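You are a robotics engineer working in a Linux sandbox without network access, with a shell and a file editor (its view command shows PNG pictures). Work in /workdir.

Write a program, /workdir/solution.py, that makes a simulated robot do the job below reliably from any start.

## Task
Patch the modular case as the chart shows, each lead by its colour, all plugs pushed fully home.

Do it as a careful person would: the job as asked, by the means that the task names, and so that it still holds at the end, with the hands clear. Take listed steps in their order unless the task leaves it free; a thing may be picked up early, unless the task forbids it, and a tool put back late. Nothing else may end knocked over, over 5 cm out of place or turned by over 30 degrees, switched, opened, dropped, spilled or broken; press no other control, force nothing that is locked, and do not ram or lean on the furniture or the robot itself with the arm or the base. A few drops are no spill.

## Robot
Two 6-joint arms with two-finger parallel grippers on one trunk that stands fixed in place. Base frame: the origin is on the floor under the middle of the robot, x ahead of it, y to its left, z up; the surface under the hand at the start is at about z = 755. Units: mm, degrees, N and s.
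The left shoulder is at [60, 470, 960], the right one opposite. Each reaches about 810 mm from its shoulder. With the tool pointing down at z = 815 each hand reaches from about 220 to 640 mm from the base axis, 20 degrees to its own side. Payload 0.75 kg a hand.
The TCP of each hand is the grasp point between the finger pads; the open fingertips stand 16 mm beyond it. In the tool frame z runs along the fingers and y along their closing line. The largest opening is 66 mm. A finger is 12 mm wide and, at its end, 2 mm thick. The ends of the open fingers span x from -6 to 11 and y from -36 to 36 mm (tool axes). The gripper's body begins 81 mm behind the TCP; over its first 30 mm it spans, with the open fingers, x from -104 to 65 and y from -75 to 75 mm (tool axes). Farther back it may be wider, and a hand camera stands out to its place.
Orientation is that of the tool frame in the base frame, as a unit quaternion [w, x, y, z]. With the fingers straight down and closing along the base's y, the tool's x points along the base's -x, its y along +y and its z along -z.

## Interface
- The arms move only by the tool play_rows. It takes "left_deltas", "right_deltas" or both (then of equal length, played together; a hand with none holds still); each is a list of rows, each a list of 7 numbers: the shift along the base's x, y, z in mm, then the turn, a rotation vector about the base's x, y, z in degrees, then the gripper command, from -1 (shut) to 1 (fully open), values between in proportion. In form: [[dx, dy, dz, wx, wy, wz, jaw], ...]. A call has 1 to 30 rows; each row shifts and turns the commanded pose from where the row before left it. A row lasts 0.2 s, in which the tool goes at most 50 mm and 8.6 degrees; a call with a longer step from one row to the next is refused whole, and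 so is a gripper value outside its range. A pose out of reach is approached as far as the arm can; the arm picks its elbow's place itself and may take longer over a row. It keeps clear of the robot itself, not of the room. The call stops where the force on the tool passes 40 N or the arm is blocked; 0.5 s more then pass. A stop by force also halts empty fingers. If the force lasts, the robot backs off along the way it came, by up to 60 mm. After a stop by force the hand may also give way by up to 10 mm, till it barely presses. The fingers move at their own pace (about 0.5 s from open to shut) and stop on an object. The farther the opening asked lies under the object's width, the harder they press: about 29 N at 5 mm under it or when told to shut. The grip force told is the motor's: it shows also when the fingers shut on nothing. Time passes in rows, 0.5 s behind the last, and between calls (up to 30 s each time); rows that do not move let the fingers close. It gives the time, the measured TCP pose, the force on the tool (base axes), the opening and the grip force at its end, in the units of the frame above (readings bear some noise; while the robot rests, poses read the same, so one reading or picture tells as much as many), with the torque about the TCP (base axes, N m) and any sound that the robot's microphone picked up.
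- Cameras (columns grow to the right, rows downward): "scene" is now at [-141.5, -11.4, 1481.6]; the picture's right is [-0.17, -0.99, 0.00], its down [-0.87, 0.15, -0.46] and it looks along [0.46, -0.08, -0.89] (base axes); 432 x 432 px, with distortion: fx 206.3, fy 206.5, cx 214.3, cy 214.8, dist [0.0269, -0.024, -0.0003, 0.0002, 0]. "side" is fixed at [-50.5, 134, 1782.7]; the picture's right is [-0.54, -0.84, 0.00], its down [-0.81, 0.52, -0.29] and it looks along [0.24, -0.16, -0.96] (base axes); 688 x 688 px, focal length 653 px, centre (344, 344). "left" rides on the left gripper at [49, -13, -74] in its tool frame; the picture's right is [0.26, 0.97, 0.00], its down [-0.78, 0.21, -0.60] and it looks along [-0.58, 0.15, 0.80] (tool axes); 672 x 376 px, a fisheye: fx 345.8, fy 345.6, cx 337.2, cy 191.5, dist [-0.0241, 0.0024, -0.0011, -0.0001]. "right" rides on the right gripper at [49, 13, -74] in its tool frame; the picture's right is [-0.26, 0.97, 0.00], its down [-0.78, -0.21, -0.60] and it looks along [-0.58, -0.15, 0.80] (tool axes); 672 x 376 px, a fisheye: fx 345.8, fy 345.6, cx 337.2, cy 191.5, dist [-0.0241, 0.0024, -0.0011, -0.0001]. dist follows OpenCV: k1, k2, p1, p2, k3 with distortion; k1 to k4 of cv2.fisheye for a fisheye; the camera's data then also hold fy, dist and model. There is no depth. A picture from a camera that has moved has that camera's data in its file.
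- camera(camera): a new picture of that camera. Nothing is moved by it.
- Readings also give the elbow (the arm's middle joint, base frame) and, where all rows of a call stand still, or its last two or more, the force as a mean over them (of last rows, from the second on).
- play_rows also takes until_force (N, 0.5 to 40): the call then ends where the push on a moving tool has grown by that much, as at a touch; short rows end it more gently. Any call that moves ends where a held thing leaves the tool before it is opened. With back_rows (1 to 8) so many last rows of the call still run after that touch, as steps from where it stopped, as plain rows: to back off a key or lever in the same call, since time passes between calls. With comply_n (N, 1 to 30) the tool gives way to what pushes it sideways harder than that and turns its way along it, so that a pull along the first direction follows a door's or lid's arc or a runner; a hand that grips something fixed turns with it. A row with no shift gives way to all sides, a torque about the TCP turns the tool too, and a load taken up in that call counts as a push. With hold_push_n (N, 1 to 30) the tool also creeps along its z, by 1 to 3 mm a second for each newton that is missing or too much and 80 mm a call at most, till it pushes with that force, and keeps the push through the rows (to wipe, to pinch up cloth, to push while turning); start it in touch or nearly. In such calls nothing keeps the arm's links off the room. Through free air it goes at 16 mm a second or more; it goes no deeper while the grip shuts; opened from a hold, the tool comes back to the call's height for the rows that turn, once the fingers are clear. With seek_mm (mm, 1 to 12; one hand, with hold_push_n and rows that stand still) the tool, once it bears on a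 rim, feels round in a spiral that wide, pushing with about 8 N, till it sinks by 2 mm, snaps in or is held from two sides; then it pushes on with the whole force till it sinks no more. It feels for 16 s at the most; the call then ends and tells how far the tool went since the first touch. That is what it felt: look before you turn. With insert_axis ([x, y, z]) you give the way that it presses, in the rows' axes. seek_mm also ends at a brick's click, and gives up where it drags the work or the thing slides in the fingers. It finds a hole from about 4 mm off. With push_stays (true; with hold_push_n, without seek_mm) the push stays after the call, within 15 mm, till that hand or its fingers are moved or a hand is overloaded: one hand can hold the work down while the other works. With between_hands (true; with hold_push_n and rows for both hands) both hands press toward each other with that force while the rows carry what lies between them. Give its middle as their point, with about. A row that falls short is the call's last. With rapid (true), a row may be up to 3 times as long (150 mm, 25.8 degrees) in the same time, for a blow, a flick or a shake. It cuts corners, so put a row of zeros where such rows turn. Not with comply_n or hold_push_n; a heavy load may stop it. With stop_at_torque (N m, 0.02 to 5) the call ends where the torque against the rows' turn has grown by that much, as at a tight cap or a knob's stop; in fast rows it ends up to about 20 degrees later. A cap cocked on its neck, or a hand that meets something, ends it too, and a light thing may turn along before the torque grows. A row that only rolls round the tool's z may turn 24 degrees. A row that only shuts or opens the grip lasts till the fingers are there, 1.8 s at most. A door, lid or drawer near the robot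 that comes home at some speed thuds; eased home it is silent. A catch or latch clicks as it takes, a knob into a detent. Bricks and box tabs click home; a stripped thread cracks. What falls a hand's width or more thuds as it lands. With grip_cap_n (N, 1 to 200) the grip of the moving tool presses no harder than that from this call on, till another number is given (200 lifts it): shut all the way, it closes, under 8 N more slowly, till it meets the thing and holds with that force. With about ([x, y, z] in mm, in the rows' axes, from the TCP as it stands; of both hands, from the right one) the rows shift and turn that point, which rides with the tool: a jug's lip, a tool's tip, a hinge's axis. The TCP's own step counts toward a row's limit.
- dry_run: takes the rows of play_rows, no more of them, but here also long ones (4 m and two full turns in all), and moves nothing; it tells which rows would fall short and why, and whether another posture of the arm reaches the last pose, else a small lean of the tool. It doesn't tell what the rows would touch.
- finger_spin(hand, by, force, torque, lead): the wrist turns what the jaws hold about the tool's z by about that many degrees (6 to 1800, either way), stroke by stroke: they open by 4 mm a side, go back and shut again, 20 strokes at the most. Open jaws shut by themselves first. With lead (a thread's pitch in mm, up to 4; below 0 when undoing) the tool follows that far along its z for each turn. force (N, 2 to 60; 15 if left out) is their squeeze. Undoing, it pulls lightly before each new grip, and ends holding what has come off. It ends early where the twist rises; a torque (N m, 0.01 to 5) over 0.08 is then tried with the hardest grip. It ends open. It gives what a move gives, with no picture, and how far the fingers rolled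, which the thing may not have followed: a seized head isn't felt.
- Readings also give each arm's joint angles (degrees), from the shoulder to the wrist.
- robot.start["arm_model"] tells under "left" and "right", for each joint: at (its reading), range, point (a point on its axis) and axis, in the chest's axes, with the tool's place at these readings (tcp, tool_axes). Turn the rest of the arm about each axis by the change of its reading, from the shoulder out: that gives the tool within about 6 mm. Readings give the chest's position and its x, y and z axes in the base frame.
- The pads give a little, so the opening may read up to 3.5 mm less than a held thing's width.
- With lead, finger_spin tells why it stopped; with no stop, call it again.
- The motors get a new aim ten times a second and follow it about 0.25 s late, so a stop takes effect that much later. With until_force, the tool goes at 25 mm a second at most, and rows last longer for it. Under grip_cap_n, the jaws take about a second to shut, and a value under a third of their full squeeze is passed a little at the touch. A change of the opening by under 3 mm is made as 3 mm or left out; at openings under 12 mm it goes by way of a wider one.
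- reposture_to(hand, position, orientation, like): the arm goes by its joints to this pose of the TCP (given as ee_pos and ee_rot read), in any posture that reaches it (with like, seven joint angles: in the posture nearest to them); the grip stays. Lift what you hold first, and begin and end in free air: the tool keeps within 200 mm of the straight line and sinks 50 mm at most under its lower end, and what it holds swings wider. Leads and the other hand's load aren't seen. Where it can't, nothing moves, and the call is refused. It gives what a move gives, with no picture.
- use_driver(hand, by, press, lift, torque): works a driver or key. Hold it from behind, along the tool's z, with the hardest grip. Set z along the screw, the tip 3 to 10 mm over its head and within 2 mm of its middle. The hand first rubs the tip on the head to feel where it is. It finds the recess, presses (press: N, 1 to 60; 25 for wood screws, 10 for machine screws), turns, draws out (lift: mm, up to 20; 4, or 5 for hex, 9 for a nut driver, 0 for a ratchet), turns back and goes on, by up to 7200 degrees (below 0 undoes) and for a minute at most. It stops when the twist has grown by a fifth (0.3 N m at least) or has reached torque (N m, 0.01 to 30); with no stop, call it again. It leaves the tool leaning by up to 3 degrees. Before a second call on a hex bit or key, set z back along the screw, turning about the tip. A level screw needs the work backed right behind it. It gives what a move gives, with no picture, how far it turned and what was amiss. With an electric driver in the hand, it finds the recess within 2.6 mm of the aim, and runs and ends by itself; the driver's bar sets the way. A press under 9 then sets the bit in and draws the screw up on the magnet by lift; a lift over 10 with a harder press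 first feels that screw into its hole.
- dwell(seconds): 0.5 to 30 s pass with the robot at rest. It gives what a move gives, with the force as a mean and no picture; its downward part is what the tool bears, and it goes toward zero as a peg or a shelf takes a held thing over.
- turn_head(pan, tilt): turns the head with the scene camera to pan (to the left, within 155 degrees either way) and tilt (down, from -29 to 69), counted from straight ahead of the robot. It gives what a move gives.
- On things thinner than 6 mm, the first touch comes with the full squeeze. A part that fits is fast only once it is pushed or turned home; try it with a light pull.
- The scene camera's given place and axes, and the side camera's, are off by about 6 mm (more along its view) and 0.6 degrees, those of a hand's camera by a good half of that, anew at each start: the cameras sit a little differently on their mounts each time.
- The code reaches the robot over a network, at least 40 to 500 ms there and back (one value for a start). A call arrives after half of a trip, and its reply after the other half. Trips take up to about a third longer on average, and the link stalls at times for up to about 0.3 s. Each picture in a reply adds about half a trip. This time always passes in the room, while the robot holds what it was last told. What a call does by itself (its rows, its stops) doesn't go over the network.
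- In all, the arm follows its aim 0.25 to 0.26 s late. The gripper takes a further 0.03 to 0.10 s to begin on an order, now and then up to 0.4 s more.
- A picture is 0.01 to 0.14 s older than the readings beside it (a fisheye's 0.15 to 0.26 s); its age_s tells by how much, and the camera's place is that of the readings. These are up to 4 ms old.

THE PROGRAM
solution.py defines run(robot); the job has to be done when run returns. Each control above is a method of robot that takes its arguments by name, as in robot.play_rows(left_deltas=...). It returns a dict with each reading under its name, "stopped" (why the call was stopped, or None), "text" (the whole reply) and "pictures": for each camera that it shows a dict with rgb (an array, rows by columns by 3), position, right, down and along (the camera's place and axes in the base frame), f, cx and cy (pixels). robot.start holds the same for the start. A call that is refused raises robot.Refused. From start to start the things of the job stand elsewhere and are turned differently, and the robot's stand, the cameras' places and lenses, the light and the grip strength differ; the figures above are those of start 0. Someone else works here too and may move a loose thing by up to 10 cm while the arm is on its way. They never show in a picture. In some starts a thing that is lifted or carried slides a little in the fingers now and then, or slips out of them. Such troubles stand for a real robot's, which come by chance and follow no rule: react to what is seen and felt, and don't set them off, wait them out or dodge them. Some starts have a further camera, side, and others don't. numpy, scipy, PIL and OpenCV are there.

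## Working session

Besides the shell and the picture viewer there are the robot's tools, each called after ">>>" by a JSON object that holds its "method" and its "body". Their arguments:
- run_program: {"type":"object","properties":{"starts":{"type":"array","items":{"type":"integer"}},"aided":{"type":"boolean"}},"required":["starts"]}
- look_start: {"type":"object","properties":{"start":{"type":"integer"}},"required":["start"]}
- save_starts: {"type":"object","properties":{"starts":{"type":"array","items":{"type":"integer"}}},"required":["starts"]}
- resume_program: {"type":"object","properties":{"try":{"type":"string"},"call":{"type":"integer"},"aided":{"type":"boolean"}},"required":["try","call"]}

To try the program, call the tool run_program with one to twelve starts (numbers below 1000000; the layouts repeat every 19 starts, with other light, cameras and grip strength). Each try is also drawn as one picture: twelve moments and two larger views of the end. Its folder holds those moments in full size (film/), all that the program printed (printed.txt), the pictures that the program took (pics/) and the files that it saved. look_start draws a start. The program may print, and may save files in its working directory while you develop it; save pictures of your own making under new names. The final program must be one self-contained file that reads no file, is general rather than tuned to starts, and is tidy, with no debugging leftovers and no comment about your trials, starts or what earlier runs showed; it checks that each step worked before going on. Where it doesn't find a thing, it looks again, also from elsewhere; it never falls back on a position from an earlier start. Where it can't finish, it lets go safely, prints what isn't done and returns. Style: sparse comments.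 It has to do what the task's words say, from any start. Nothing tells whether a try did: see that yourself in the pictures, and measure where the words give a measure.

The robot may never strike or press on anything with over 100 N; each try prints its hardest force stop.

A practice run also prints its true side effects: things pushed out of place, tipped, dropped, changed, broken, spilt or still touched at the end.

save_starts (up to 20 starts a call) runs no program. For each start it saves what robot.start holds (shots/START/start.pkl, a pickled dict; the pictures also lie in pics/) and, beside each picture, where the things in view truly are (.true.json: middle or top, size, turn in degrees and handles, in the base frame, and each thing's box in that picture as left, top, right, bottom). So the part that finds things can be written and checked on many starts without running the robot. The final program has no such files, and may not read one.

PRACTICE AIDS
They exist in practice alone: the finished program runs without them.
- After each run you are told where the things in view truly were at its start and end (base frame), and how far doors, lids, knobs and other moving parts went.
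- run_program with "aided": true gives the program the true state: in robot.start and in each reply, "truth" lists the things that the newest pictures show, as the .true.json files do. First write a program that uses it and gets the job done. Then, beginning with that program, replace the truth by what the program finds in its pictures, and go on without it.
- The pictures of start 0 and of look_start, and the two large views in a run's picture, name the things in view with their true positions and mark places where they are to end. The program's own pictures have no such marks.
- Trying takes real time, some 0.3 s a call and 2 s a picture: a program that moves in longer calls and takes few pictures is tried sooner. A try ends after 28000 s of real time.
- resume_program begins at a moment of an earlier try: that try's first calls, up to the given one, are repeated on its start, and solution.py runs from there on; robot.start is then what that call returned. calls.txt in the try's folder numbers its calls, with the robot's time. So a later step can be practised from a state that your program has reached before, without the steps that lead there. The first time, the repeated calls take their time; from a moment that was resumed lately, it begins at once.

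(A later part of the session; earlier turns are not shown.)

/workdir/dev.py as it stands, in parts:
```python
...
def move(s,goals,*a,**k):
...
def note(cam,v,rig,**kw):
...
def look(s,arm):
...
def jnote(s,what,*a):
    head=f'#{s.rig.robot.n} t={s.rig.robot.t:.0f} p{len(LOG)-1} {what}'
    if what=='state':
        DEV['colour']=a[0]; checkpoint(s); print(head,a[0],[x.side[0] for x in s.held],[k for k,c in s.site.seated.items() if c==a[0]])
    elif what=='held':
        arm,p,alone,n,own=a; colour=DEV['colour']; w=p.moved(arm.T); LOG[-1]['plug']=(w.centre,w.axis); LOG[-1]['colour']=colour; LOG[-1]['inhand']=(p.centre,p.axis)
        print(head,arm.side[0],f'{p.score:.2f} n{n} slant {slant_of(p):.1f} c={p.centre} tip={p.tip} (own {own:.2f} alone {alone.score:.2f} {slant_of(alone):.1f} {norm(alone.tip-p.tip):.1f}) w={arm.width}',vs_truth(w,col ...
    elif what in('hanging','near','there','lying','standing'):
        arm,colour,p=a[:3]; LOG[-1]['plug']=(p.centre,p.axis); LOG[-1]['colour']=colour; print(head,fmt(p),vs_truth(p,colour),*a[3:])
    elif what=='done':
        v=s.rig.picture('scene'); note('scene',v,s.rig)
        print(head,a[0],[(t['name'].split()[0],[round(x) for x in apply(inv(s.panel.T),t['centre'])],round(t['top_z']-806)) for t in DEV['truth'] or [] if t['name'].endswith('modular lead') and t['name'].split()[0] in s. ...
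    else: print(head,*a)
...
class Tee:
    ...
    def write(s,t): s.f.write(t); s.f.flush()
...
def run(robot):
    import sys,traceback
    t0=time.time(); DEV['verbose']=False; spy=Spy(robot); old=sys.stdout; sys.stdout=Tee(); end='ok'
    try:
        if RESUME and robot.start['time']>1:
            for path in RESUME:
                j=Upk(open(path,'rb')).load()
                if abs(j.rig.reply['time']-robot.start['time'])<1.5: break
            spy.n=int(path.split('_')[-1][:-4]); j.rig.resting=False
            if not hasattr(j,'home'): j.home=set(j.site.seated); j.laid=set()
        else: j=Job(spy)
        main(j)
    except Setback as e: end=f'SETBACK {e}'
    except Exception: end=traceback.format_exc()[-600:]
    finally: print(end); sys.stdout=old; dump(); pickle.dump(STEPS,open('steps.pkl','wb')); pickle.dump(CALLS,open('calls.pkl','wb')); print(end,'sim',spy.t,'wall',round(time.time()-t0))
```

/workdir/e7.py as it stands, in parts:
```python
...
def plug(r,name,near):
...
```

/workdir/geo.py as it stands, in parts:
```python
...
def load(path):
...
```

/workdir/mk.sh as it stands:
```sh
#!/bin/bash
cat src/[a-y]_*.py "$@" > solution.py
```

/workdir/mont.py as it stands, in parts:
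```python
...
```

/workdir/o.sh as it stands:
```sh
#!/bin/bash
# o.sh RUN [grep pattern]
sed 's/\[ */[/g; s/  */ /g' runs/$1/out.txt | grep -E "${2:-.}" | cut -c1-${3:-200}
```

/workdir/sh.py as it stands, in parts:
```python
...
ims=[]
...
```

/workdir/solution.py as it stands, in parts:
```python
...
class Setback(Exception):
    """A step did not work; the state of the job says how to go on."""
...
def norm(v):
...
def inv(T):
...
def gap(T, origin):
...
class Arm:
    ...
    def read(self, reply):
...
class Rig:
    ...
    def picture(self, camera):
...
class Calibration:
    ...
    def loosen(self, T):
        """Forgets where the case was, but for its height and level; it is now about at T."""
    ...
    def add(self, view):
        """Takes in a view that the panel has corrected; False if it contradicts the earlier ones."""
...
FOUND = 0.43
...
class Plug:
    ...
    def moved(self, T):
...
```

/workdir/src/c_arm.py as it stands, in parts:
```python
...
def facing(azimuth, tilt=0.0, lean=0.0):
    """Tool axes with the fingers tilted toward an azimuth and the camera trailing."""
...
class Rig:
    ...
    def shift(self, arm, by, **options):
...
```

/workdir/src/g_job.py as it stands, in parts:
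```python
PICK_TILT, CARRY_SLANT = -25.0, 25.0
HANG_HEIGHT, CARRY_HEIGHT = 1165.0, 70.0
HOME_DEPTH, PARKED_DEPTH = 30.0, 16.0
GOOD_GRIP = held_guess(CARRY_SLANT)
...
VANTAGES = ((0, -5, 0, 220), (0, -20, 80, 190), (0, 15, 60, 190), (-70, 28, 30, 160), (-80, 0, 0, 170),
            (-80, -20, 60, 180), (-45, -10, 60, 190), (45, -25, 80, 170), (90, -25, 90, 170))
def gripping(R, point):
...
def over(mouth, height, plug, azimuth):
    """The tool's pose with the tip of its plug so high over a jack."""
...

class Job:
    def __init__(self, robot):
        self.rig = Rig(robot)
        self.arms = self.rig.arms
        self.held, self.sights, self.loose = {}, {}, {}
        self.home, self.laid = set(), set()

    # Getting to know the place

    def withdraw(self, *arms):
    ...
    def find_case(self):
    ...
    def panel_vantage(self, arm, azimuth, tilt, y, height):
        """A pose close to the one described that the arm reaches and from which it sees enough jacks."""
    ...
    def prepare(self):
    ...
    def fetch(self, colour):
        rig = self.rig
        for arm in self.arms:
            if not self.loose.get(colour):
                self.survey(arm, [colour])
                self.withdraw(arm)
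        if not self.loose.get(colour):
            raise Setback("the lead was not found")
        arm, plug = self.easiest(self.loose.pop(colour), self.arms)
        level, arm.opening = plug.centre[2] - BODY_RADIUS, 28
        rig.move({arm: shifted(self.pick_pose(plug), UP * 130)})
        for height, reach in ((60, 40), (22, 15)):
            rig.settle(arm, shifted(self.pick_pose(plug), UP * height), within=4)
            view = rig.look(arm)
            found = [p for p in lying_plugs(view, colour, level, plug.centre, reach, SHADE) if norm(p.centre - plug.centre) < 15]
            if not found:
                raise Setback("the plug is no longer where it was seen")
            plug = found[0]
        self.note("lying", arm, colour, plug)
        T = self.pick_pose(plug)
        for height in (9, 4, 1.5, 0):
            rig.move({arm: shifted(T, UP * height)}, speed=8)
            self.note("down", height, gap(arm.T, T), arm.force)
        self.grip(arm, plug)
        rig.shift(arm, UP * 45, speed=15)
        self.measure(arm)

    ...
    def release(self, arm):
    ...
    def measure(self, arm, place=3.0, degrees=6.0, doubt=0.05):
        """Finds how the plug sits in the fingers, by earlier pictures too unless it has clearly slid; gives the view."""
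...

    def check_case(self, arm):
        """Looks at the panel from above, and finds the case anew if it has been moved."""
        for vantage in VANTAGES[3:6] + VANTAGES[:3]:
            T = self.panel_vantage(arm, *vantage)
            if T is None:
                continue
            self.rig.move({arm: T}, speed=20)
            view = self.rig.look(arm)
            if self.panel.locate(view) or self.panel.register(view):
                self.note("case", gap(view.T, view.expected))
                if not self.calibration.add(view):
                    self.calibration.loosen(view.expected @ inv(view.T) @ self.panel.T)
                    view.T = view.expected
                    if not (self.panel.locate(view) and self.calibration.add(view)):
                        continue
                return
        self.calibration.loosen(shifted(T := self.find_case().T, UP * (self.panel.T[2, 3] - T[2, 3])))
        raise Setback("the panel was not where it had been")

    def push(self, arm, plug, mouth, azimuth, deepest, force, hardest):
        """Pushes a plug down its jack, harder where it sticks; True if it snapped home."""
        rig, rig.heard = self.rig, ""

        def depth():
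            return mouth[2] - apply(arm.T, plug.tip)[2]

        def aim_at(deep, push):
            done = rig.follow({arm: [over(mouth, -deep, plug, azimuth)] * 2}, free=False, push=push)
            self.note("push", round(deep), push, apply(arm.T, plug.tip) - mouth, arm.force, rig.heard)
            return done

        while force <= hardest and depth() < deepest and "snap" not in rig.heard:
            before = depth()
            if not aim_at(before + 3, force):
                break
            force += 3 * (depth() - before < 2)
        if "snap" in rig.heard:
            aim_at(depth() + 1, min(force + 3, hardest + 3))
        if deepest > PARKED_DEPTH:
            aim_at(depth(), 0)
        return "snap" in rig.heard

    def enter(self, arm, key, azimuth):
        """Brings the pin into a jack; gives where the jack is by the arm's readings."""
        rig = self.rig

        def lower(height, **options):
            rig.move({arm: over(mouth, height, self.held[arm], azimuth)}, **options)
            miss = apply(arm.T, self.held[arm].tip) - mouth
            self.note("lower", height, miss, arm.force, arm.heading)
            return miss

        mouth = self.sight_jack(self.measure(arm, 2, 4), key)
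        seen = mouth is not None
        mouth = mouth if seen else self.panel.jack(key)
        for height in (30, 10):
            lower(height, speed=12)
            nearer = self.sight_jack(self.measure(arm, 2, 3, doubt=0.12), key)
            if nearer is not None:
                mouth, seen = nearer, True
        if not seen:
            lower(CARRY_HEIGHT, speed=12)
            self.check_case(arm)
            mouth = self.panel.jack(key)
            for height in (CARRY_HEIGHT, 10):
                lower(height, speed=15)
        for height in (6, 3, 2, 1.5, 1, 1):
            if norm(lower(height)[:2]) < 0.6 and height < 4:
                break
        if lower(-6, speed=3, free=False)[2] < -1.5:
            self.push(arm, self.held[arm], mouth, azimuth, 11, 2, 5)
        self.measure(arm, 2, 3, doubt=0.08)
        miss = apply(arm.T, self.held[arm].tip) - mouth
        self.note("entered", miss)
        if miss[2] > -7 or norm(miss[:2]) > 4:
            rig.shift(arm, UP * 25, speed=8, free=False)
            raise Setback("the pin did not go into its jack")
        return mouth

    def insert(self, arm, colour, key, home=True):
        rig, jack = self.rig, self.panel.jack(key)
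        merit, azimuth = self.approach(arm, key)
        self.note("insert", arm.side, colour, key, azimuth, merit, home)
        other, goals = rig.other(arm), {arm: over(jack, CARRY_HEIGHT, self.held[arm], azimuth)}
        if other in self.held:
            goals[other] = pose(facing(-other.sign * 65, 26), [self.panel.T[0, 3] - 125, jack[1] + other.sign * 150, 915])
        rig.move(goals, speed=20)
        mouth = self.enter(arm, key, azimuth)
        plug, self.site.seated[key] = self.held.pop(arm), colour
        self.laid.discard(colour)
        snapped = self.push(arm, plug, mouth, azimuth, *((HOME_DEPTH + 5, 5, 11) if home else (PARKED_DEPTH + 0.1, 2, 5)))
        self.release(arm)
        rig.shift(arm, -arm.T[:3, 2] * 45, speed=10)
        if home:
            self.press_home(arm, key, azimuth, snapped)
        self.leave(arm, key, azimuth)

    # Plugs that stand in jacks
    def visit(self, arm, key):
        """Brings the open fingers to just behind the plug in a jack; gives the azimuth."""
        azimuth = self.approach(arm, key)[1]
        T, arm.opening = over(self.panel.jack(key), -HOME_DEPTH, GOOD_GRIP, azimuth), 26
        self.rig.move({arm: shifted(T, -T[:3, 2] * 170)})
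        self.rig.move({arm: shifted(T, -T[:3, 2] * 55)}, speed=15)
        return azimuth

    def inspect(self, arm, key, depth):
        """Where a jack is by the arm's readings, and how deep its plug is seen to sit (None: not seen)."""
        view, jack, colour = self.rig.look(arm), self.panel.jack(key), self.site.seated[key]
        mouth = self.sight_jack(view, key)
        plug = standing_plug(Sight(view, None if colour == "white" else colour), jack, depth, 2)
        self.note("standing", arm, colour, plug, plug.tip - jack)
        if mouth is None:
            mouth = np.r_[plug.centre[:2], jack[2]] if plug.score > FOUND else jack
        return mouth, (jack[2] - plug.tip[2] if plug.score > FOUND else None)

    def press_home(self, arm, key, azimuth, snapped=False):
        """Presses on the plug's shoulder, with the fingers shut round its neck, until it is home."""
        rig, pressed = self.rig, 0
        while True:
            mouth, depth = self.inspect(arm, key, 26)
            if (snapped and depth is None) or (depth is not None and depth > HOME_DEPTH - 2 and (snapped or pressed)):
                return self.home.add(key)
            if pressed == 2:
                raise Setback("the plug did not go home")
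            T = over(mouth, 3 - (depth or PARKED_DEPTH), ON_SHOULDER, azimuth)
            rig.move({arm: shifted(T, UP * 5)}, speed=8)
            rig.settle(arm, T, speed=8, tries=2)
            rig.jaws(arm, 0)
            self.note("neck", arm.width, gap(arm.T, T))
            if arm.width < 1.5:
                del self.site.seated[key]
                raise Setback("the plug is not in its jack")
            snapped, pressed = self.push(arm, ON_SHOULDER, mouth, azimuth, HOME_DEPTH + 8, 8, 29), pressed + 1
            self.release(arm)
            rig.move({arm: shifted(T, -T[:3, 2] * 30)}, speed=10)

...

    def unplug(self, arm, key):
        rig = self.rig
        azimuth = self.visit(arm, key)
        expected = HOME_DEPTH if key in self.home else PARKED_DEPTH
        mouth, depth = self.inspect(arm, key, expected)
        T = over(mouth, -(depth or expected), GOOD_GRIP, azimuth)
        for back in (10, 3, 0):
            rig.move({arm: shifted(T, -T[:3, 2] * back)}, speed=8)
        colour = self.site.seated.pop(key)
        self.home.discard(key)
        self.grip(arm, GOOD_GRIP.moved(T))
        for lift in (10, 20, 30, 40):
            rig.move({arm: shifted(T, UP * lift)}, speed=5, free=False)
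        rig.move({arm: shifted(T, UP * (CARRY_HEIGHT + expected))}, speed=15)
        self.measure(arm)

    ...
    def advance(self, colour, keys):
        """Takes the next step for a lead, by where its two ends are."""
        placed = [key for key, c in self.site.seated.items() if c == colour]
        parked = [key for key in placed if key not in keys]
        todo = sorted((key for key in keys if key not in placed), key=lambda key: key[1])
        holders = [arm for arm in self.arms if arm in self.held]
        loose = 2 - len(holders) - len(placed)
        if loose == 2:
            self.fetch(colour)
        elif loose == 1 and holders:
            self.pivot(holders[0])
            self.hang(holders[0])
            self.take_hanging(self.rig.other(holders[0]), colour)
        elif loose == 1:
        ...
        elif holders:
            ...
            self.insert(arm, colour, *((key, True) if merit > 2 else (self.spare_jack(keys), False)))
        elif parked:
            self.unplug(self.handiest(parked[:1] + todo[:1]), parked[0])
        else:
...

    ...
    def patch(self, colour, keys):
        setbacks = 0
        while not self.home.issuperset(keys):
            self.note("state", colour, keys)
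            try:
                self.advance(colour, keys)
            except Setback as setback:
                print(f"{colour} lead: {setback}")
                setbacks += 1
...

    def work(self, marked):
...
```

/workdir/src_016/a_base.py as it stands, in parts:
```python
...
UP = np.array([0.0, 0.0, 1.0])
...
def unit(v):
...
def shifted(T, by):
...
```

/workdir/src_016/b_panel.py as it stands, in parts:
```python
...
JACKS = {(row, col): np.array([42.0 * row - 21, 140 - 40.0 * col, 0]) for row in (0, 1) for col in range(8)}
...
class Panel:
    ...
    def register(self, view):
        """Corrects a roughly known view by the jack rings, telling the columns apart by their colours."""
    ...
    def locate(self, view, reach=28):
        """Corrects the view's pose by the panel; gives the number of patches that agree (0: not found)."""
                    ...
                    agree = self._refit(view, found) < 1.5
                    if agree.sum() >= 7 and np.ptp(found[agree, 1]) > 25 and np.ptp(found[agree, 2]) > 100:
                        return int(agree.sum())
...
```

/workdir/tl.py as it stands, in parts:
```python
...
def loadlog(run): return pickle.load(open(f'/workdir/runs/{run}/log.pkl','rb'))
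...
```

```bash
cd /workdir && ./o.sh 017_start10 "." 175 | grep -v " lower " | tail -n +71 | head -14; cat > cl.py <<'E'
import pickle,sys,numpy as np
C=pickle.load(open(f'runs/{sys.argv[1]}/calls.pkl','rb')); a,b=int(sys.argv[2]),int(sys.argv[3])
for n,name,kw,r in C:
    if a<=n<=b and name!='camera':
        for s in ('left','right'):
            if s+'_deltas' in kw: print(n,round(r['time'],1),s[0],len(kw[s+'_deltas']),r[s+'_ee_pos'],r[s+'_ft_force'],r[s+'_gripper_width'])
E
python3 cl.py 017_start10 202 218; python3 sh.py 017_start10 "[10,11,12,13]" 2 1; ls runs/017_start10/film
```

```text
#226 t=292 p12 panel 0 [0. 0. 0.]
#226 t=292 p12 standing [0.24 c=[431.6 -198.3 813.1] ax=[0.04, -0.05, -1.0]] | T z=812 err=[45.9 2.3 -8.9] tilt 3.3/0 dir 3.3 [0.1 -1.1 -37.9]
orange lead: the fingers missed the plug
#236 t=306 p12 state orange [] []
orange lead: the lead was not found
#250 t=334 p14 state orange [] []
orange lead: the lead was not found
SETBACK the lead was not found
202 255.7 r 3 [430.8, -205.7, 857.0] [3.3, 2.5, 0.1] 26.1
203 257.1 r 4 [428.2, -217.4, 893.4] [-1.3, 0.2, -8.5] 26.1
206 260.0 r 4 [432.5, -198.0, 872.4] [-10.8, -6.4, 1.5] 26.1
207 262.7 r 8 [352.8, -177.2, 876.4] [12.7, 6.5, -3.7] 26.4
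208 264.7 r 7 [332.1, -222.3, 985.6] [0.1, 1.0, -8.3] 26.1
209 266.5 r 6 [227.4, -330.4, 1053.9] [2.2, 1.8, -6.1] 26.1
210 269.2 r 10 [394.8, -119.4, 976.5] [-8.9, -8.8, -0.8] 26.1
211 271.4 r 8 [415.3, -73.4, 882.2] [-9.2, -11.2, 1.2] 26.1
214 274.2 r 4 [426.7, -52.3, 874.0] [-9.8, -13.8, 1.2] 25.8
215 275.1 r 1 [424.3, -49.2, 870.6] [-7.4, -12.0, 2.6] 25.8
216 276.4 r 3 [420.8, -45.5, 870.7] [-7.8, -9.1, 2.6] 0.0
217 277.6 l 3 [226.6, 325.5, 1074.5] [5.4, -4.8, 2.2] 26.4
218 278.5 l 1 [226.6, 325.5, 1074.5] [4.4, -4.4, 3.4] 26.4
17
00_0s.png
01_18s.png
02_47s.png
03_66s.png
04_91s.png
05_115s.png
06_138s.png
07_174s.png
08_204s.png
09_241s.png
10_303s.png
11_355s.png
```

View /workdir/v/a.png

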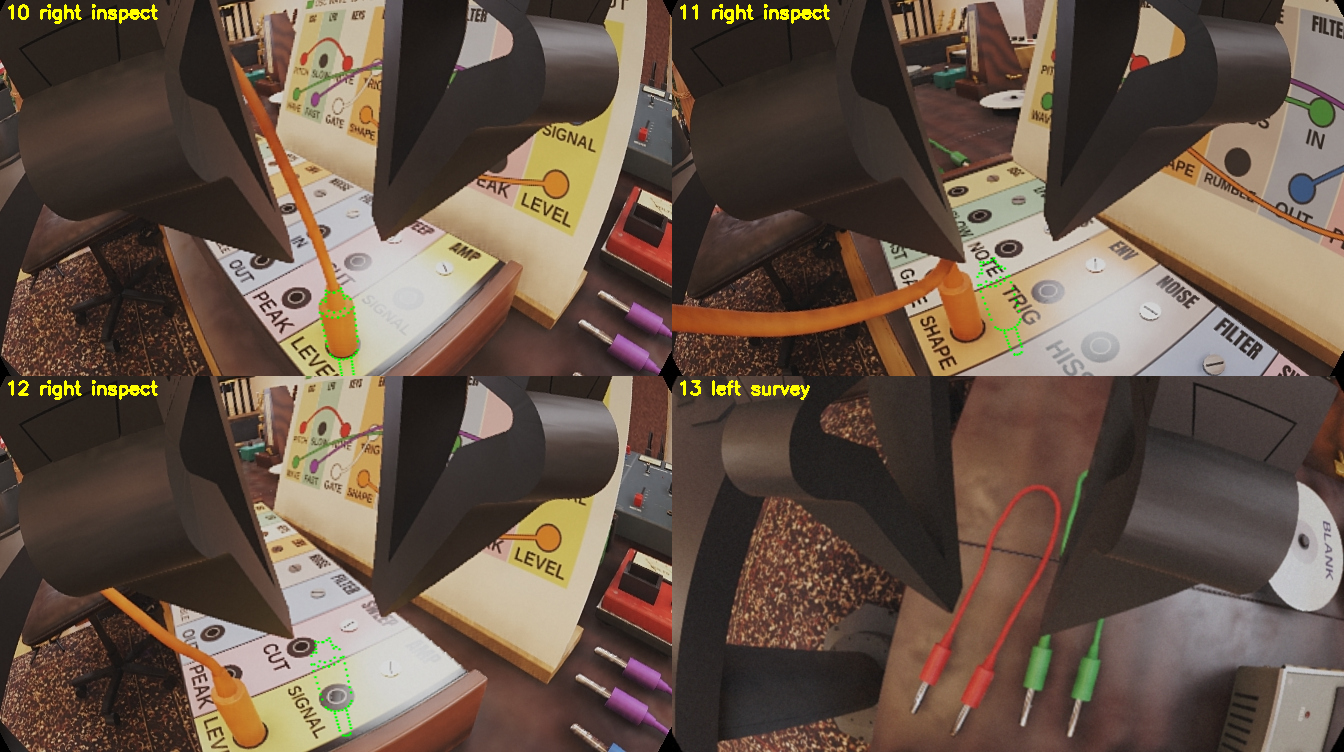

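```bash
cd /workdir && cat > e17.py <<'E'
RESUME=['/workdir/runs/017_start10/ck_165.pkl']
def show(j,arm,tag):
    j.rig.look(arm)
    print('SW',tag,arm.T[:3,3],arm.force,[(t['name'].split()[-1],t['centre'],t.get('top_z')) for t in DEV['truth'] if t['name'].startswith('orange')])
def leave(self,arm,key,azimuth):
    rig, jack, colour = self.rig, self.panel.jack(key), self.site.seated[key]
    R, span = facing(azimuth, CARRY_SLANT), self.panel.jack((0,3)) - jack
    T = gripping(R, jack + UP * 55 + unit(R[:, 2] * [1, 1, 0]) * 12)
    rig.move({arm: T}, speed=10); show(self,arm,0)
    for s in (.2,.4,.6,.8,1):
        rig.move({arm: shifted(T, s*(unit(span) * 25 - self.panel.T[:3, 0] * 85))}, speed=12); show(self,arm,s)
    rig.shift(arm, -arm.T[:3, 2] * 120, speed=20); show(self,arm,'up')
Job.leave=leave
def main(j):
    j.advance('orange',j.marked['orange'])
E
./mk.sh dev.py e17.py
```

```text
(no output)
```

>>> {"method": "resume_program", "body": {"try": "017_start10", "call": 165, "aided": true}}

```text
start 10: the program ran to its end; ended at 219 s after 3 calls; force stops 1, the hardest at 44 N; side effects: mod orange a is still touched; picture: runs/018_start10/film.png
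truly, at the start (base frame, mm): red modular lead middle [452.0, 293.0, 758.0]; red modular plug middle [412.0, 193.0, 762.0], turned 32.0 degrees; red modular plug middle [447.0, 185.0, 762.0], turned 160.0 degrees; white modular lead middle [434.0, -397.0, 758.0]; white modular plug middle [410.0, -292.0, 762.0], turned 127.0 degrees; white modular plug middle [446.0, -291.0, 762.0], turned 8.0 degrees; green modular lead middle [508.0, 315.0, 758.0]; green modular plug middle [488.0, 209.0, 762.0], turned 11.0 degrees; green modular plug middle [524.0, 208.0, 762.0], turned 165.0 degrees; blue modular lead middle [505.0, -437.0, 758.0]; blue modular plug middle [487.0, -335.0, 762.0], turned 7.0 degrees; blue modular plug middle [524.0, -327.0, 762.0], turned 161.0 degrees; orange modular lead middle [584.0, 315.0, 758.0]; orange modular plug middle [566.0, 209.0, 762.0], turned 12.0 degrees; orange modular plug middle [602.0, 208.0, 762.0], turned 173.0 degrees; purple modular lead middle [584.0, -417.0, 758.0]
truly, at the end (base frame, mm): red modular lead middle [452.0, 293.0, 758.0]; red modular plug middle [412.0, 193.0, 762.0], turned 32.0 degrees; red modular plug middle [447.0, 185.0, 762.0], turned 160.0 degrees; white modular lead middle [434.0, -397.0, 758.0]; white modular plug middle [410.0, -292.0, 762.0], turned 127.0 degrees; white modular plug middle [446.0, -291.0, 762.0], turned 8.0 degrees; green modular lead middle [508.0, 315.0, 758.0]; green modular plug middle [488.0, 209.0, 762.0], turned 166.0 degrees; green modular plug middle [523.0, 208.0, 762.0], turned 167.0 degrees; blue modular lead middle [505.0, -437.0, 758.0]; blue modular plug middle [487.0, -335.0, 762.0], turned 7.0 degrees; blue modular plug middle [524.0, -327.0, 762.0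], turned 161.0 degrees; orange modular lead middle [419.0, -111.0, 940.0]; orange modular plug middle [429.0, -201.0, 906.0], turned -30.0 degrees; orange modular plug middle [423.0, -42.0, 812.0], turned 101.0 degrees; purple modular lead middle [584.0, -417.0, 758.0]
"solution.py", line 1341, in enter
    mouth = self.sight_jack(self.measure(arm, 2, 4), key)
                            ~~~~~~~~~~~~^^^^^^^^^^^
  File "solution.py", line 1177, in measure
    self.note("held", arm, plug, alone, len(sights), sight.rate(plug))
    ~~~~~~~~~^^^^^^^^^^^^^^^^^^^^^^^^^^^^^^^^^^^^^^^^^^^^^^^^^^^^^^^^^
  File "solution.py", line 1582, in jnote
    arm,p,alone,n,own=a; colour=DEV['colour']; w=p.moved(arm.T); LOG[-1]['plug']=(w.centre,w.axis); LOG[-1]['colour']=colour; LOG[-1]['inhand']=(p.centre,p.axis)
                                ~~~^^^^^^^^^^
KeyError: 'colour'
 sim 218.9 wall 6
```

```bash
cd /workdir && sed -i "s/^def main(j):/def main(j):\n    DEV['colour']='orange'/" e17.py && ./mk.sh dev.py e17.py
```

```text
(no output)
```

>>> {"method": "resume_program", "body": {"try": "017_start10", "call": 165, "aided": true}}

```text
start 10: the program ran to its end; ended at 279 s after 63 calls; force stops 0; side effects: none; picture: runs/019_start10/film.png
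truly, at the start (base frame, mm): red modular lead middle [452.0, 293.0, 758.0]; red modular plug middle [412.0, 193.0, 762.0], turned 32.0 degrees; red modular plug middle [447.0, 185.0, 762.0], turned 160.0 degrees; white modular lead middle [434.0, -397.0, 758.0]; white modular plug middle [410.0, -292.0, 762.0], turned 127.0 degrees; white modular plug middle [446.0, -291.0, 762.0], turned 8.0 degrees; green modular lead middle [508.0, 315.0, 758.0]; green modular plug middle [488.0, 209.0, 762.0], turned 11.0 degrees; green modular plug middle [524.0, 208.0, 762.0], turned 165.0 degrees; blue modular lead middle [505.0, -437.0, 758.0]; blue modular plug middle [487.0, -335.0, 762.0], turned 7.0 degrees; blue modular plug middle [524.0, -327.0, 762.0], turned 161.0 degrees; orange modular lead middle [584.0, 315.0, 758.0]; orange modular plug middle [566.0, 209.0, 762.0], turned 12.0 degrees; orange modular plug middle [602.0, 208.0, 762.0], turned 173.0 degrees; purple modular lead middle [584.0, -417.0, 758.0]
truly, at the end (base frame, mm): red modular lead middle [452.0, 293.0, 758.0]; red modular plug middle [412.0, 193.0, 762.0], turned 32.0 degrees; red modular plug middle [447.0, 185.0, 762.0], turned 160.0 degrees; white modular lead middle [434.0, -397.0, 758.0]; white modular plug middle [410.0, -292.0, 762.0], turned 127.0 degrees; white modular plug middle [446.0, -291.0, 762.0], turned 8.0 degrees; green modular lead middle [508.0, 315.0, 758.0]; green modular plug middle [488.0, 209.0, 762.0], turned 166.0 degrees; green modular plug middle [523.0, 208.0, 762.0], turned 167.0 degrees; blue modular lead middle [505.0, -437.0, 758.0]; blue modular plug middle [487.0, -335.0, 762.0], turned 7.0 degrees; blue modular plug middle [524.0, -327.0, 762.0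], turned 161.0 degrees; orange modular lead middle [350.0, -117.0, 888.0]; orange modular plug middle [374.0, -196.0, 812.0], turned -40.0 degrees; orange modular plug middle [397.0, -38.0, 812.0], turned 90.0 degrees; purple modular lead middle [584.0, -417.0, 758.0]
ok sim 278.4 wall 95
```

```bash
cd /workdir && ./o.sh 019_start10 "SW|>>" 260; python3 - <<'E'
import sys; sys.argv=['']
from tl import *
n=len(loadlog('019_start10')); os.system(f'python3 sh.py 019_start10 "range({n-7},{n-1})" 3 0.66')
E
```

```text
 >>#201 ['heard: snap']
SW 0 [433.2 -192.9 871. ] [-10.8 -7.1 2. ] [('lead', [420.0, -127.0, 904.0], 955.0), ('plug', [431.0, -202.0, 812.0], None), ('plug', [423.0, -42.0, 812.0], None)]
SW 0.2 [421.7 -189.3 872.7] [13.7 6.4 -4.1] [('lead', [414.0, -127.0, 903.0], 952.0), ('plug', [431.0, -202.0, 812.0], None), ('plug', [423.0, -42.0, 812.0], None)]
SW 0.4 [404.3 -185.5 874.4] [15. 6. -3.] [('lead', [401.0, -127.0, 895.0], 940.0), ('plug', [431.0, -202.0, 812.0], None), ('plug', [423.0, -42.0, 812.0], None)]
SW 0.6 [385.5 -182.2 873. ] [16.6 5.8 -5.8] [('lead', [392.0, -129.0, 890.0], 933.0), ('plug', [425.0, -202.0, 812.0], None), ('plug', [420.0, -42.0, 812.0], None)]
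SW 0.8 [367.6 -178.6 871.9] [19.2 5.1 -5.7] [('lead', [378.0, -127.0, 890.0], 932.0), ('plug', [408.0, -202.0, 812.0], None), ('plug', [413.0, -42.0, 812.0], None)]
SW 1 [350.7 -173.6 871.9] [21.2 3.1 -6.6] [('lead', [364.0, -122.0, 889.0], 930.0), ('plug', [390.0, -199.0, 812.0], None), ('plug', [405.0, -40.0, 812.0], None)]
SW up [323.9 -214.7 980.6] [0. 1. -8.2] [('lead', [350.0, -117.0, 888.0], 921.0), ('plug', [374.0, -196.0, 812.0], None), ('plug', [397.0, -38.0, 812.0], None)]
13
```

View /workdir/v/a.png

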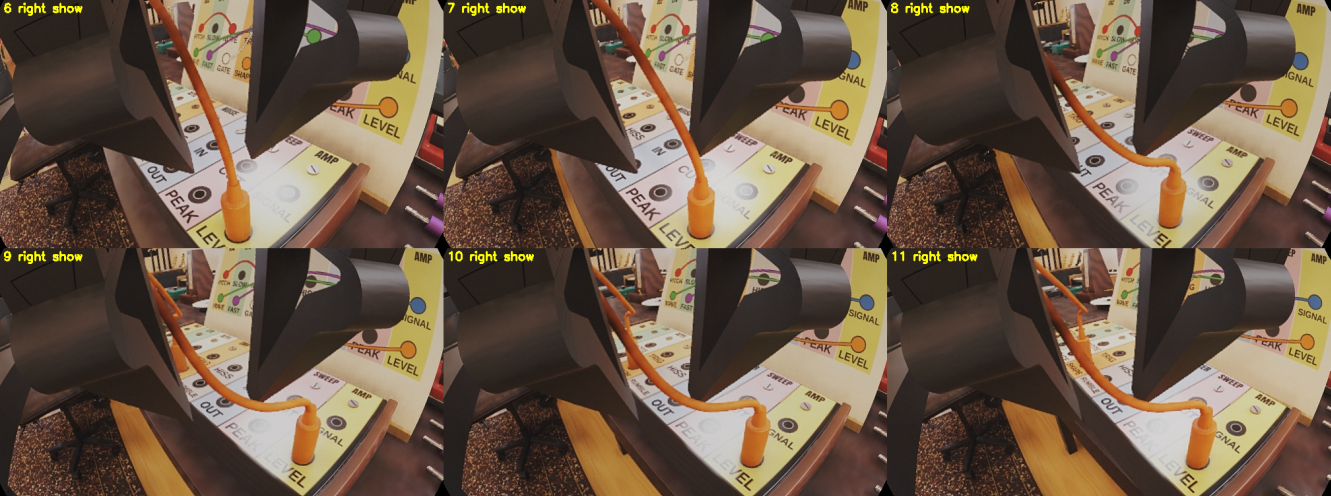

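```bash
cd /workdir && python3 - <<'E'
s=open('src/g_job.py').read()
def cut(s,a,b,new):
    i=s.index(a); k=s.index(b,i); return s[:i]+new+s[k:]
s=cut(s,'    def check_case(','    def push(','''    def check_case(self, arm):
        """Looks at the panel from above, and finds the case anew if it has been moved."""
        for attempt in range(2):
            for T in filter(lambda T: T is not None, (self.panel_vantage(arm, *vantage) for vantage in VANTAGES[3:7])):
                self.rig.move({arm: T})
                view = self.rig.look(arm)
                if self.panel.locate(view) or self.panel.register(view):
                    self.note("case", gap(view.T, view.expected))
                    if self.calibration.add(view):
                        return
                    self.calibration.loosen(view.expected @ inv(view.T) @ self.panel.T)
                    view.T = view.expected
                    if self.panel.locate(view):
                        self.calibration.add(view)
                        return
            self.withdraw(arm)
            T = self.find_case().T
            self.calibration.loosen(shifted(T, UP * (self.panel.T[2, 3] - T[2, 3])))

''')
s=cut(s,'        while force <= hardest','    def enter(','''        try:
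            while force <= hardest and depth() < deepest and "snap" not in rig.heard:
                before = depth()
                if not aim_at(before + 3, force):
                    break
                force += 3 * (depth() - before < 2)
        except Setback:
            return "snap" in rig.heard
        if deepest >= PARKED_DEPTH:
            aim_at(depth(), 0)
        return "snap" in rig.heard

''')
s=cut(s,'        if not seen:\n','        for height in (6, 3','''        if not (seen or self.case_checked):
            raise Setback("the panel is not seen where it was")
''')
s=s.replace('self.measure(arm, 2, 3, doubt=0.08)','self.measure(arm, 2, 3, doubt=0.12)').replace('PARKED_DEPTH + 0.1','PARKED_DEPTH')
s=s.replace('''        self.release(arm)
        rig.shift(arm, -arm.T[:3, 2] * 45, speed=10)
        if home:
            self.press_home(arm, key, azimuth, snapped)
        self.leave(arm, key, azimuth)
''','''        self.release(arm)
        rig.move({arm: behind(mouth, azimuth, 50)}, speed=10)
        if home:
            self.press_home(arm, key, azimuth, snapped)
        self.leave(arm)
''')
s=s.replace('''        T, arm.opening = over(self.panel.jack(key), -HOME_DEPTH, GOOD_GRIP, azimuth), 26
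        self.rig.move({arm: shifted(T, -T[:3, 2] * 170)})
        self.rig.move({arm: shifted(T, -T[:3, 2] * 55)}, speed=15)
''','''        arm.opening = 26
        self.rig.move({arm: behind(self.panel.jack(key), azimuth, 170)})
        self.rig.move({arm: behind(self.panel.jack(key), azimuth, 50)}, speed=15)
''')
s=s.replace('''        if mouth is None:
            mouth = np.r_''','''        if mouth is None:
            if plug.score < FOUND and not self.case_checked:
                raise Setback("the panel is not seen where it was")
            mouth = np.r_''')
s=s.replace("rig.move({arm: shifted(T, -T[:3, 2] * 30)}, speed=10)","rig.move({arm: behind(mouth, azimuth, 50)}, speed=10)")
s=cut(s,'    def leave(','    def unplug(','''    def leave(self, arm):
        self.rig.shift(arm, -arm.T[:3, 2] * 130, speed=20)
        self.withdraw(arm)

    def lay_forward(self, keys):
        """Tips a lead's loop over to the front with shut fingers, so that it lies clear of the jacks."""
        a, b = (self.panel.jack(key) for key in keys)
        ahead = unit(np.cross(UP, a - b))
        ahead *= -1 if ahead @ self.panel.T[:3, 0] > 0 else 1
        way = [(a + b) / 2 + ahead * far + UP * high for far, high in ((-55, 190), (-55, 55), (85, 55), (95, 170))]

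        def merit(option):
            arm, R = option[0], facing(-option[0].sign * option[1], 35)
            return min(self.site.merit(arm, gripping(R, point), 0) for point in way[1:3]) - abs(option[1] - 90) / 10
        arm, azimuth = max(itertools.product(self.arms, range(40, 121, 10)), key=merit)
        self.note("lay", arm.side, azimuth, merit((arm, azimuth)))
        arm.opening = 0
        for point, speed in zip(way, (30, 20, 12, 20)):
            self.rig.move({arm: gripping(facing(-arm.sign * azimuth, 35), point)}, speed=speed)
            self.note("swept", arm.force)
        self.withdraw(arm)

''')
s=s.replace('''        elif parked:
            self.unplug(''','''        elif colour not in self.laid:
            self.laid.add(colour)
            self.lay_forward(placed)
        elif parked:
            self.unplug(''')
s=s.replace("            self.leave(arm, key, azimuth)","            self.leave(arm)")
s=s.replace('''        for arm in self.arms:
            if arm not in self.held:
                self.withdraw(arm)

    def patch''','''        free = [arm for arm in self.arms if arm not in self.held]
        for arm in free:
            self.withdraw(arm)
        if free:
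            self.check_case(free[0])
            self.withdraw(free[0])
        self.case_checked = bool(free)

    def patch''')
s=s.replace('''        while not self.home.issuperset(keys):''','''        while not (self.home.issuperset(keys) and colour in self.laid):''')
s=s.replace('''                self.advance(colour, keys)
            except''','''                self.advance(colour, keys)
                self.case_checked = False
            except''')
s=s.replace("self.home, self.laid = set(), set()","self.home, self.laid, self.case_checked = set(), set(), False")
s=s.replace('''class Job:''','''def behind(mouth, azimuth, distance):
    """The tool's pose so far back from where it holds a seated plug."""
    T = over(mouth, -HOME_DEPTH, GOOD_GRIP, azimuth)
    return shifted(T, -T[:3, 2] * distance)


class Job:''')
open('src/g_job.py','w').write(s)
s=open('src/b_panel.py').read()
s=s.replace('''                    if agree.sum() >= 7 and np.ptp(found[agree, 1]) > 25 and np.ptp(found[agree, 2]) > 100:''','''                    labels = sum(np.ptp(self.patches[int(index)][1].shape) > 0 for index in found[agree, 0])
                    if agree.sum() >= 7 and labels >= 3 and np.ptp(found[agree, 1]) > 25 and np.ptp(found[agree, 2]) > 100:''')
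open('src/b_panel.py','w').write(s)
s=open('dev.py').read()
s=s.replace("j.laid=set()\n","j.laid=set()\n            j.case_checked=False\n")
s=s.replace("""        v=s.rig.picture('scene'); note('scene',v,s.rig)
""","""        v=s.rig.picture('scene'); note('scene',v,s.rig)
""").replace("[t['centre'][2] for t in DEV['truth'] or [] if t['name']==a[0]+' modular plug'])","[[round(x) for x in t['centre']-s.panel.jack(min(JACKS,key=lambda k:norm(s.panel.jack(k)-t['centre'])))*[1,1,0]] for t in DEV['truth'] or [] if t['name']==a[0]+' modular plug'])")
open('dev.py','w').write(s)
E
cat > e15.py <<'E'
def main(j):
    j.marked=marked=j.prepare(); print(marked,j.panel.T[:3,3])
    print({c:[round(p.score,2) for p in P] for c,P in j.loose.items()})
    try: j.work(marked)
    finally:
        a=j.rig.right
        if a not in j.held: j.rig.move({a:j.panel_vantage(a,-70,28,30,230)}); j.rig.look(a)
E
./mk.sh dev.py e15.py; python3 -c "import ast;ast.parse(open('solution.py').read())"
```

```text
(no output)
```

>>> {"method": "run_program", "body": {"starts": [0,3,7,8,12], "aided": true}}

```text
start 0: the program ran to its end; ended at 1103 s after 900 calls; force stops 7, the hardest at 40 N; side effects: mod red lead is still touched; mod white lead is still touched; picture: runs/020_start0/film.png
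truly, at the start (base frame, mm): red modular lead middle [273.0, 301.0, 758.0]; red modular plug middle [271.0, 194.0, 762.0], turned 57.0 degrees; red modular plug middle [307.0, 199.0, 762.0], turned -180.0 degrees; white modular lead middle [267.0, -413.0, 758.0]; white modular plug middle [254.0, -306.0, 762.0], turned 143.0 degrees; white modular plug middle [290.0, -308.0, 762.0], turned 36.0 degrees; green modular lead middle [360.0, 297.0, 758.0]; green modular plug middle [342.0, 190.0, 762.0], turned 11.0 degrees; green modular plug middle [378.0, 190.0, 762.0], turned 167.0 degrees; blue modular lead middle [336.0, -408.0, 758.0]; blue modular plug middle [328.0, -301.0, 762.0], turned 159.0 degrees; blue modular plug middle [364.0, -304.0, 762.0], turned 50.0 degrees; orange modular lead middle [434.0, 315.0, 758.0]; orange modular plug middle [416.0, 209.0, 762.0], turned 12.0 degrees; orange modular plug middle [452.0, 208.0, 762.0], turned 173.0 degrees; purple modular lead middle [434.0, -417.0, 758.0]
truly, at the end (base frame, mm): red modular lead middle [220.0, 9.0, 891.0]; red modular plug middle [270.0, 4.0, 812.0], turned -25.0 degrees; red modular plug middle [250.0, 81.0, 813.0], turned 120.0 degrees; white modular lead middle [232.0, -62.0, 871.0]; white modular plug middle [230.0, -6.0, 812.0], turned -116.0 degrees; white modular plug middle [281.0, -35.0, 812.0], turned 102.0 degrees; green modular lead middle [226.0, -42.0, 866.0]; green modular plug middle [300.0, -112.0, 813.0], turned -21.0 degrees; green modular plug middle [210.0, 71.0, 813.0], turned 126.0 degrees; blue modular lead middle [304.0, -169.0, 868.0]; blue modular plug middle [260.0, -122.0, 812.0], turned -119.0 degrees; blue modular plug middle [320.0, -190.0, 812.0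], turned 90.0 degrees; orange modular lead middle [293.0, -139.0, 850.0]; orange modular plug middle [279.0, -200.0, 813.0], turned 19.0 degrees; orange modular plug middle [240.0, -45.0, 812.0], turned 118.0 degrees; purple modular lead middle [294.0, -43.0, 848.0]
SETBACK the robot stopped in row 3 (right hand): the force on the tool passed its limit at 40 N (the readings are from after the stop) sim 1103.3 wall 1891

start 3: the program ran to its end; ended at 1054 s after 836 calls; force stops 4, the hardest at 41 N; side effects: mod green lead is still touched; picture: runs/020_start3/film.png
truly, at the start (base frame, mm): red modular lead middle [330.0, 329.0, 758.0]; red modular plug middle [314.0, 222.0, 762.0], turned 54.0 degrees; red modular plug middle [350.0, 223.0, 762.0], turned 173.0 degrees; white modular lead middle [318.0, -441.0, 758.0]; white modular plug middle [317.0, -334.0, 762.0], turned 147.0 degrees; white modular plug middle [352.0, -339.0, 762.0], turned 18.0 degrees; green modular lead middle [422.0, 334.0, 758.0]; green modular plug middle [395.0, 229.0, 762.0], turned 8.0 degrees; green modular plug middle [431.0, 226.0, 762.0], turned 161.0 degrees; blue modular lead middle [401.0, -437.0, 758.0]; blue modular plug middle [390.0, -330.0, 762.0], turned 159.0 degrees; blue modular plug middle [426.0, -333.0, 762.0], turned 19.0 degrees; orange modular lead middle [484.0, 315.0, 758.0]; orange modular plug middle [466.0, 209.0, 762.0], turned 12.0 degrees; orange modular plug middle [502.0, 208.0, 762.0], turned 173.0 degrees; purple modular lead middle [484.0, -417.0, 758.0]
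truly, at the end (base frame, mm): red modular lead middle [330.0, 329.0, 758.0]; red modular plug middle [314.0, 222.0, 762.0], turned 54.0 degrees; red modular plug middle [350.0, 223.0, 762.0], turned 173.0 degrees; white modular lead middle [324.0, -42.0, 874.0]; white modular plug middle [334.0, 11.0, 813.0], turned -125.0 degrees; white modular plug middle [376.0, -28.0, 812.0], turned 74.0 degrees; green modular lead middle [327.0, -25.0, 899.0]; green modular plug middle [377.0, -108.0, 813.0], turned 3.0 degrees; green modular plug middle [329.0, 76.0, 841.0], turned 135.0 degrees; blue modular lead middle [355.0, -155.0, 851.0]; blue modular plug middle [335.0, -108.0, 812.0], turned -148.0 degrees; blue modular plug middle [378.0, -188.0, 812.0], turned 117.0 degrees; orange modular lead middle [374.0, -114.0, 832.0]; orange modular plug middle [334.0, -29.0, 812.0], turned 120.0 degrees; orange modular plug middle [336.0, -189.0, 813.0], turned -122.0 degrees; purple modular lead middle [389.0, -39.0, 862.0]
SETBACK the robot stopped in row 8 (left hand): the arm was blocked sim 1054.3 wall 1724

start 7: the program ran to its end; ended at 576 s after 385 calls; force stops 0; side effects: mod white a is still touched; mod white b is still touched; picture: runs/020_start7/film.png
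truly, at the start (base frame, mm): red modular lead middle [274.0, 157.0, 758.0]; red modular plug middle [261.0, 50.0, 762.0], turned 148.0 degrees; red modular plug middle [297.0, 52.0, 762.0], turned 174.0 degrees; white modular lead middle [277.0, -555.0, 758.0]; white modular plug middle [272.0, -448.0, 762.0], turned 149.0 degrees; white modular plug middle [308.0, -452.0, 762.0], turned 20.0 degrees; green modular lead middle [360.0, 156.0, 758.0]; green modular plug middle [340.0, 50.0, 762.0], turned 11.0 degrees; green modular plug middle [376.0, 49.0, 762.0], turned 166.0 degrees; blue modular lead middle [360.0, -546.0, 758.0]; blue modular plug middle [342.0, -440.0, 762.0], turned 165.0 degrees; blue modular plug middle [378.0, -440.0, 762.0], turned 18.0 degrees; orange modular lead middle [434.0, 165.0, 758.0]; orange modular plug middle [416.0, 59.0, 762.0], turned 12.0 degrees; orange modular plug middle [452.0, 58.0, 762.0], turned 173.0 degrees; purple modular lead middle [434.0, -567.0, 758.0]
truly, at the end (base frame, mm): red modular lead middle [274.0, 157.0, 758.0]; red modular plug middle [261.0, 50.0, 762.0], turned 148.0 degrees; red modular plug middle [297.0, 52.0, 762.0], turned 174.0 degrees; white modular lead middle [199.0, -207.0, 952.0]; white modular plug middle [273.0, -146.0, 858.0], turned -147.0 degrees; white modular plug middle [160.0, -297.0, 891.0], turned 72.0 degrees; green modular lead middle [360.0, 156.0, 758.0]; green modular plug middle [340.0, 50.0, 762.0], turned 166.0 degrees; green modular plug middle [375.0, 49.0, 762.0], turned 70.0 degrees; blue modular lead middle [360.0, -546.0, 758.0]; blue modular plug middle [342.0, -440.0, 762.0], turned 165.0 degrees; blue modular plug middle [378.0, -440.0, 762.0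], turned 18.0 degrees; orange modular lead middle [222.0, -250.0, 832.0]; orange modular plug middle [243.0, -350.0, 813.0], turned -40.0 degrees; orange modular plug middle [266.0, -191.0, 812.0], turned 93.0 degrees; purple modular lead middle [434.0, -567.0, 758.0]
SETBACK the plug is not seen in the fingers sim 575.3 wall 750

start 8: the program ran to its end; ended at 484 s after 339 calls; force stops 0; side effects: none; picture: runs/020_start8/film.png
truly, at the start (base frame, mm): red modular lead middle [237.0, 187.0, 758.0]; red modular plug middle [216.0, 81.0, 762.0], turned 52.0 degrees; red modular plug middle [252.0, 80.0, 762.0], turned 170.0 degrees; white modular lead middle [213.0, -485.0, 758.0]; white modular plug middle [204.0, -377.0, 762.0], turned 151.0 degrees; white modular plug middle [240.0, -380.0, 762.0], turned 22.0 degrees; green modular lead middle [294.0, 225.0, 758.0]; green modular plug middle [295.0, 117.0, 762.0], turned 22.0 degrees; green modular plug middle [330.0, 123.0, 762.0], turned 176.0 degrees; blue modular lead middle [311.0, -498.0, 758.0]; blue modular plug middle [286.0, -393.0, 762.0], turned 165.0 degrees; blue modular plug middle [322.0, -391.0, 762.0], turned 24.0 degrees; orange modular lead middle [384.0, 215.0, 758.0]; orange modular plug middle [366.0, 109.0, 762.0], turned 12.0 degrees; orange modular plug middle [402.0, 108.0, 762.0], turned 173.0 degrees; purple modular lead middle [384.0, -517.0, 758.0]
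truly, at the end (base frame, mm): red modular lead middle [237.0, 187.0, 758.0]; red modular plug middle [216.0, 81.0, 762.0], turned 52.0 degrees; red modular plug middle [252.0, 80.0, 762.0], turned 170.0 degrees; white modular lead middle [213.0, -485.0, 758.0]; white modular plug middle [204.0, -377.0, 762.0], turned 151.0 degrees; white modular plug middle [240.0, -380.0, 762.0], turned 22.0 degrees; green modular lead middle [294.0, 225.0, 758.0]; green modular plug middle [294.0, 117.0, 762.0], turned 173.0 degrees; green modular plug middle [327.0, 122.0, 762.0], turned -173.0 degrees; blue modular lead middle [311.0, -498.0, 758.0]; blue modular plug middle [286.0, -393.0, 762.0], turned 165.0 degrees; blue modular plug middle [322.0, -391.0, 762.0], turned 24.0 degrees; orange modular lead middle [202.0, -217.0, 892.0]; orange modular plug middle [237.0, -290.0, 812.0], turned -7.0 degrees; orange modular plug middle [237.0, -130.0, 812.0], turned 118.0 degrees; purple modular lead middle [384.0, -517.0, 758.0]
SETBACK the fingers missed the plug sim 483.6 wall 464

start 12: the program ran to its end; ended at 1540 s after 992 calls; force stops 5, the hardest at 48 N; side effects: mod red a is still touched; mod red b is still touched; mod red lead is still touched; mod purple lead is still touched; picture: runs/020_start12/film.png
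truly, at the start (base frame, mm): red modular lead middle [361.0, 382.0, 758.0]; red modular plug middle [347.0, 276.0, 762.0], turned 55.0 degrees; red modular plug middle [383.0, 277.0, 762.0], turned 173.0 degrees; white modular lead middle [362.0, -367.0, 758.0]; white modular plug middle [350.0, -260.0, 762.0], turned 152.0 degrees; white modular plug middle [386.0, -262.0, 762.0], turned 23.0 degrees; green modular lead middle [479.0, 378.0, 758.0]; green modular plug middle [446.0, 275.0, 762.0], turned 10.0 degrees; green modular plug middle [482.0, 270.0, 762.0], turned 152.0 degrees; blue modular lead middle [466.0, -348.0, 758.0]; blue modular plug middle [437.0, -245.0, 762.0], turned 169.0 degrees; blue modular plug middle [473.0, -241.0, 762.0], turned 28.0 degrees; orange modular lead middle [534.0, 365.0, 758.0]; orange modular plug middle [516.0, 259.0, 762.0], turned 13.0 degrees; orange modular plug middle [552.0, 258.0, 762.0], turned 172.0 degrees; purple modular lead middle [534.0, -367.0, 758.0]
truly, at the end (base frame, mm): red modular lead middle [327.0, 105.0, 912.0]; red modular plug middle [419.0, 69.0, 849.0], turned -52.0 degrees; red modular plug middle [275.0, 221.0, 897.0], turned 115.0 degrees; white modular lead middle [320.0, -11.0, 859.0]; white modular plug middle [307.0, 54.0, 812.0], turned -112.0 degrees; white modular plug middle [356.0, 24.0, 812.0], turned 92.0 degrees; green modular lead middle [306.0, 25.0, 865.0]; green modular plug middle [372.0, -55.0, 812.0], turned 15.0 degrees; green modular plug middle [291.0, 133.0, 812.0], turned 109.0 degrees; blue modular lead middle [395.0, -65.0, 846.0]; blue modular plug middle [389.0, -133.0, 812.0], turned 111.0 degrees; blue modular plug middle [331.0, -63.0, 812.0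], turned -29.0 degrees; orange modular lead middle [318.0, -76.0, 852.0]; orange modular plug middle [347.0, -141.0, 812.0], turned -17.0 degrees; orange modular plug middle [315.0, 15.0, 812.0], turned 125.0 degrees; purple modular lead middle [360.0, 7.0, 890.0]
SETBACK the panel is not seen where it was sim 1539.4 wall 2400
```

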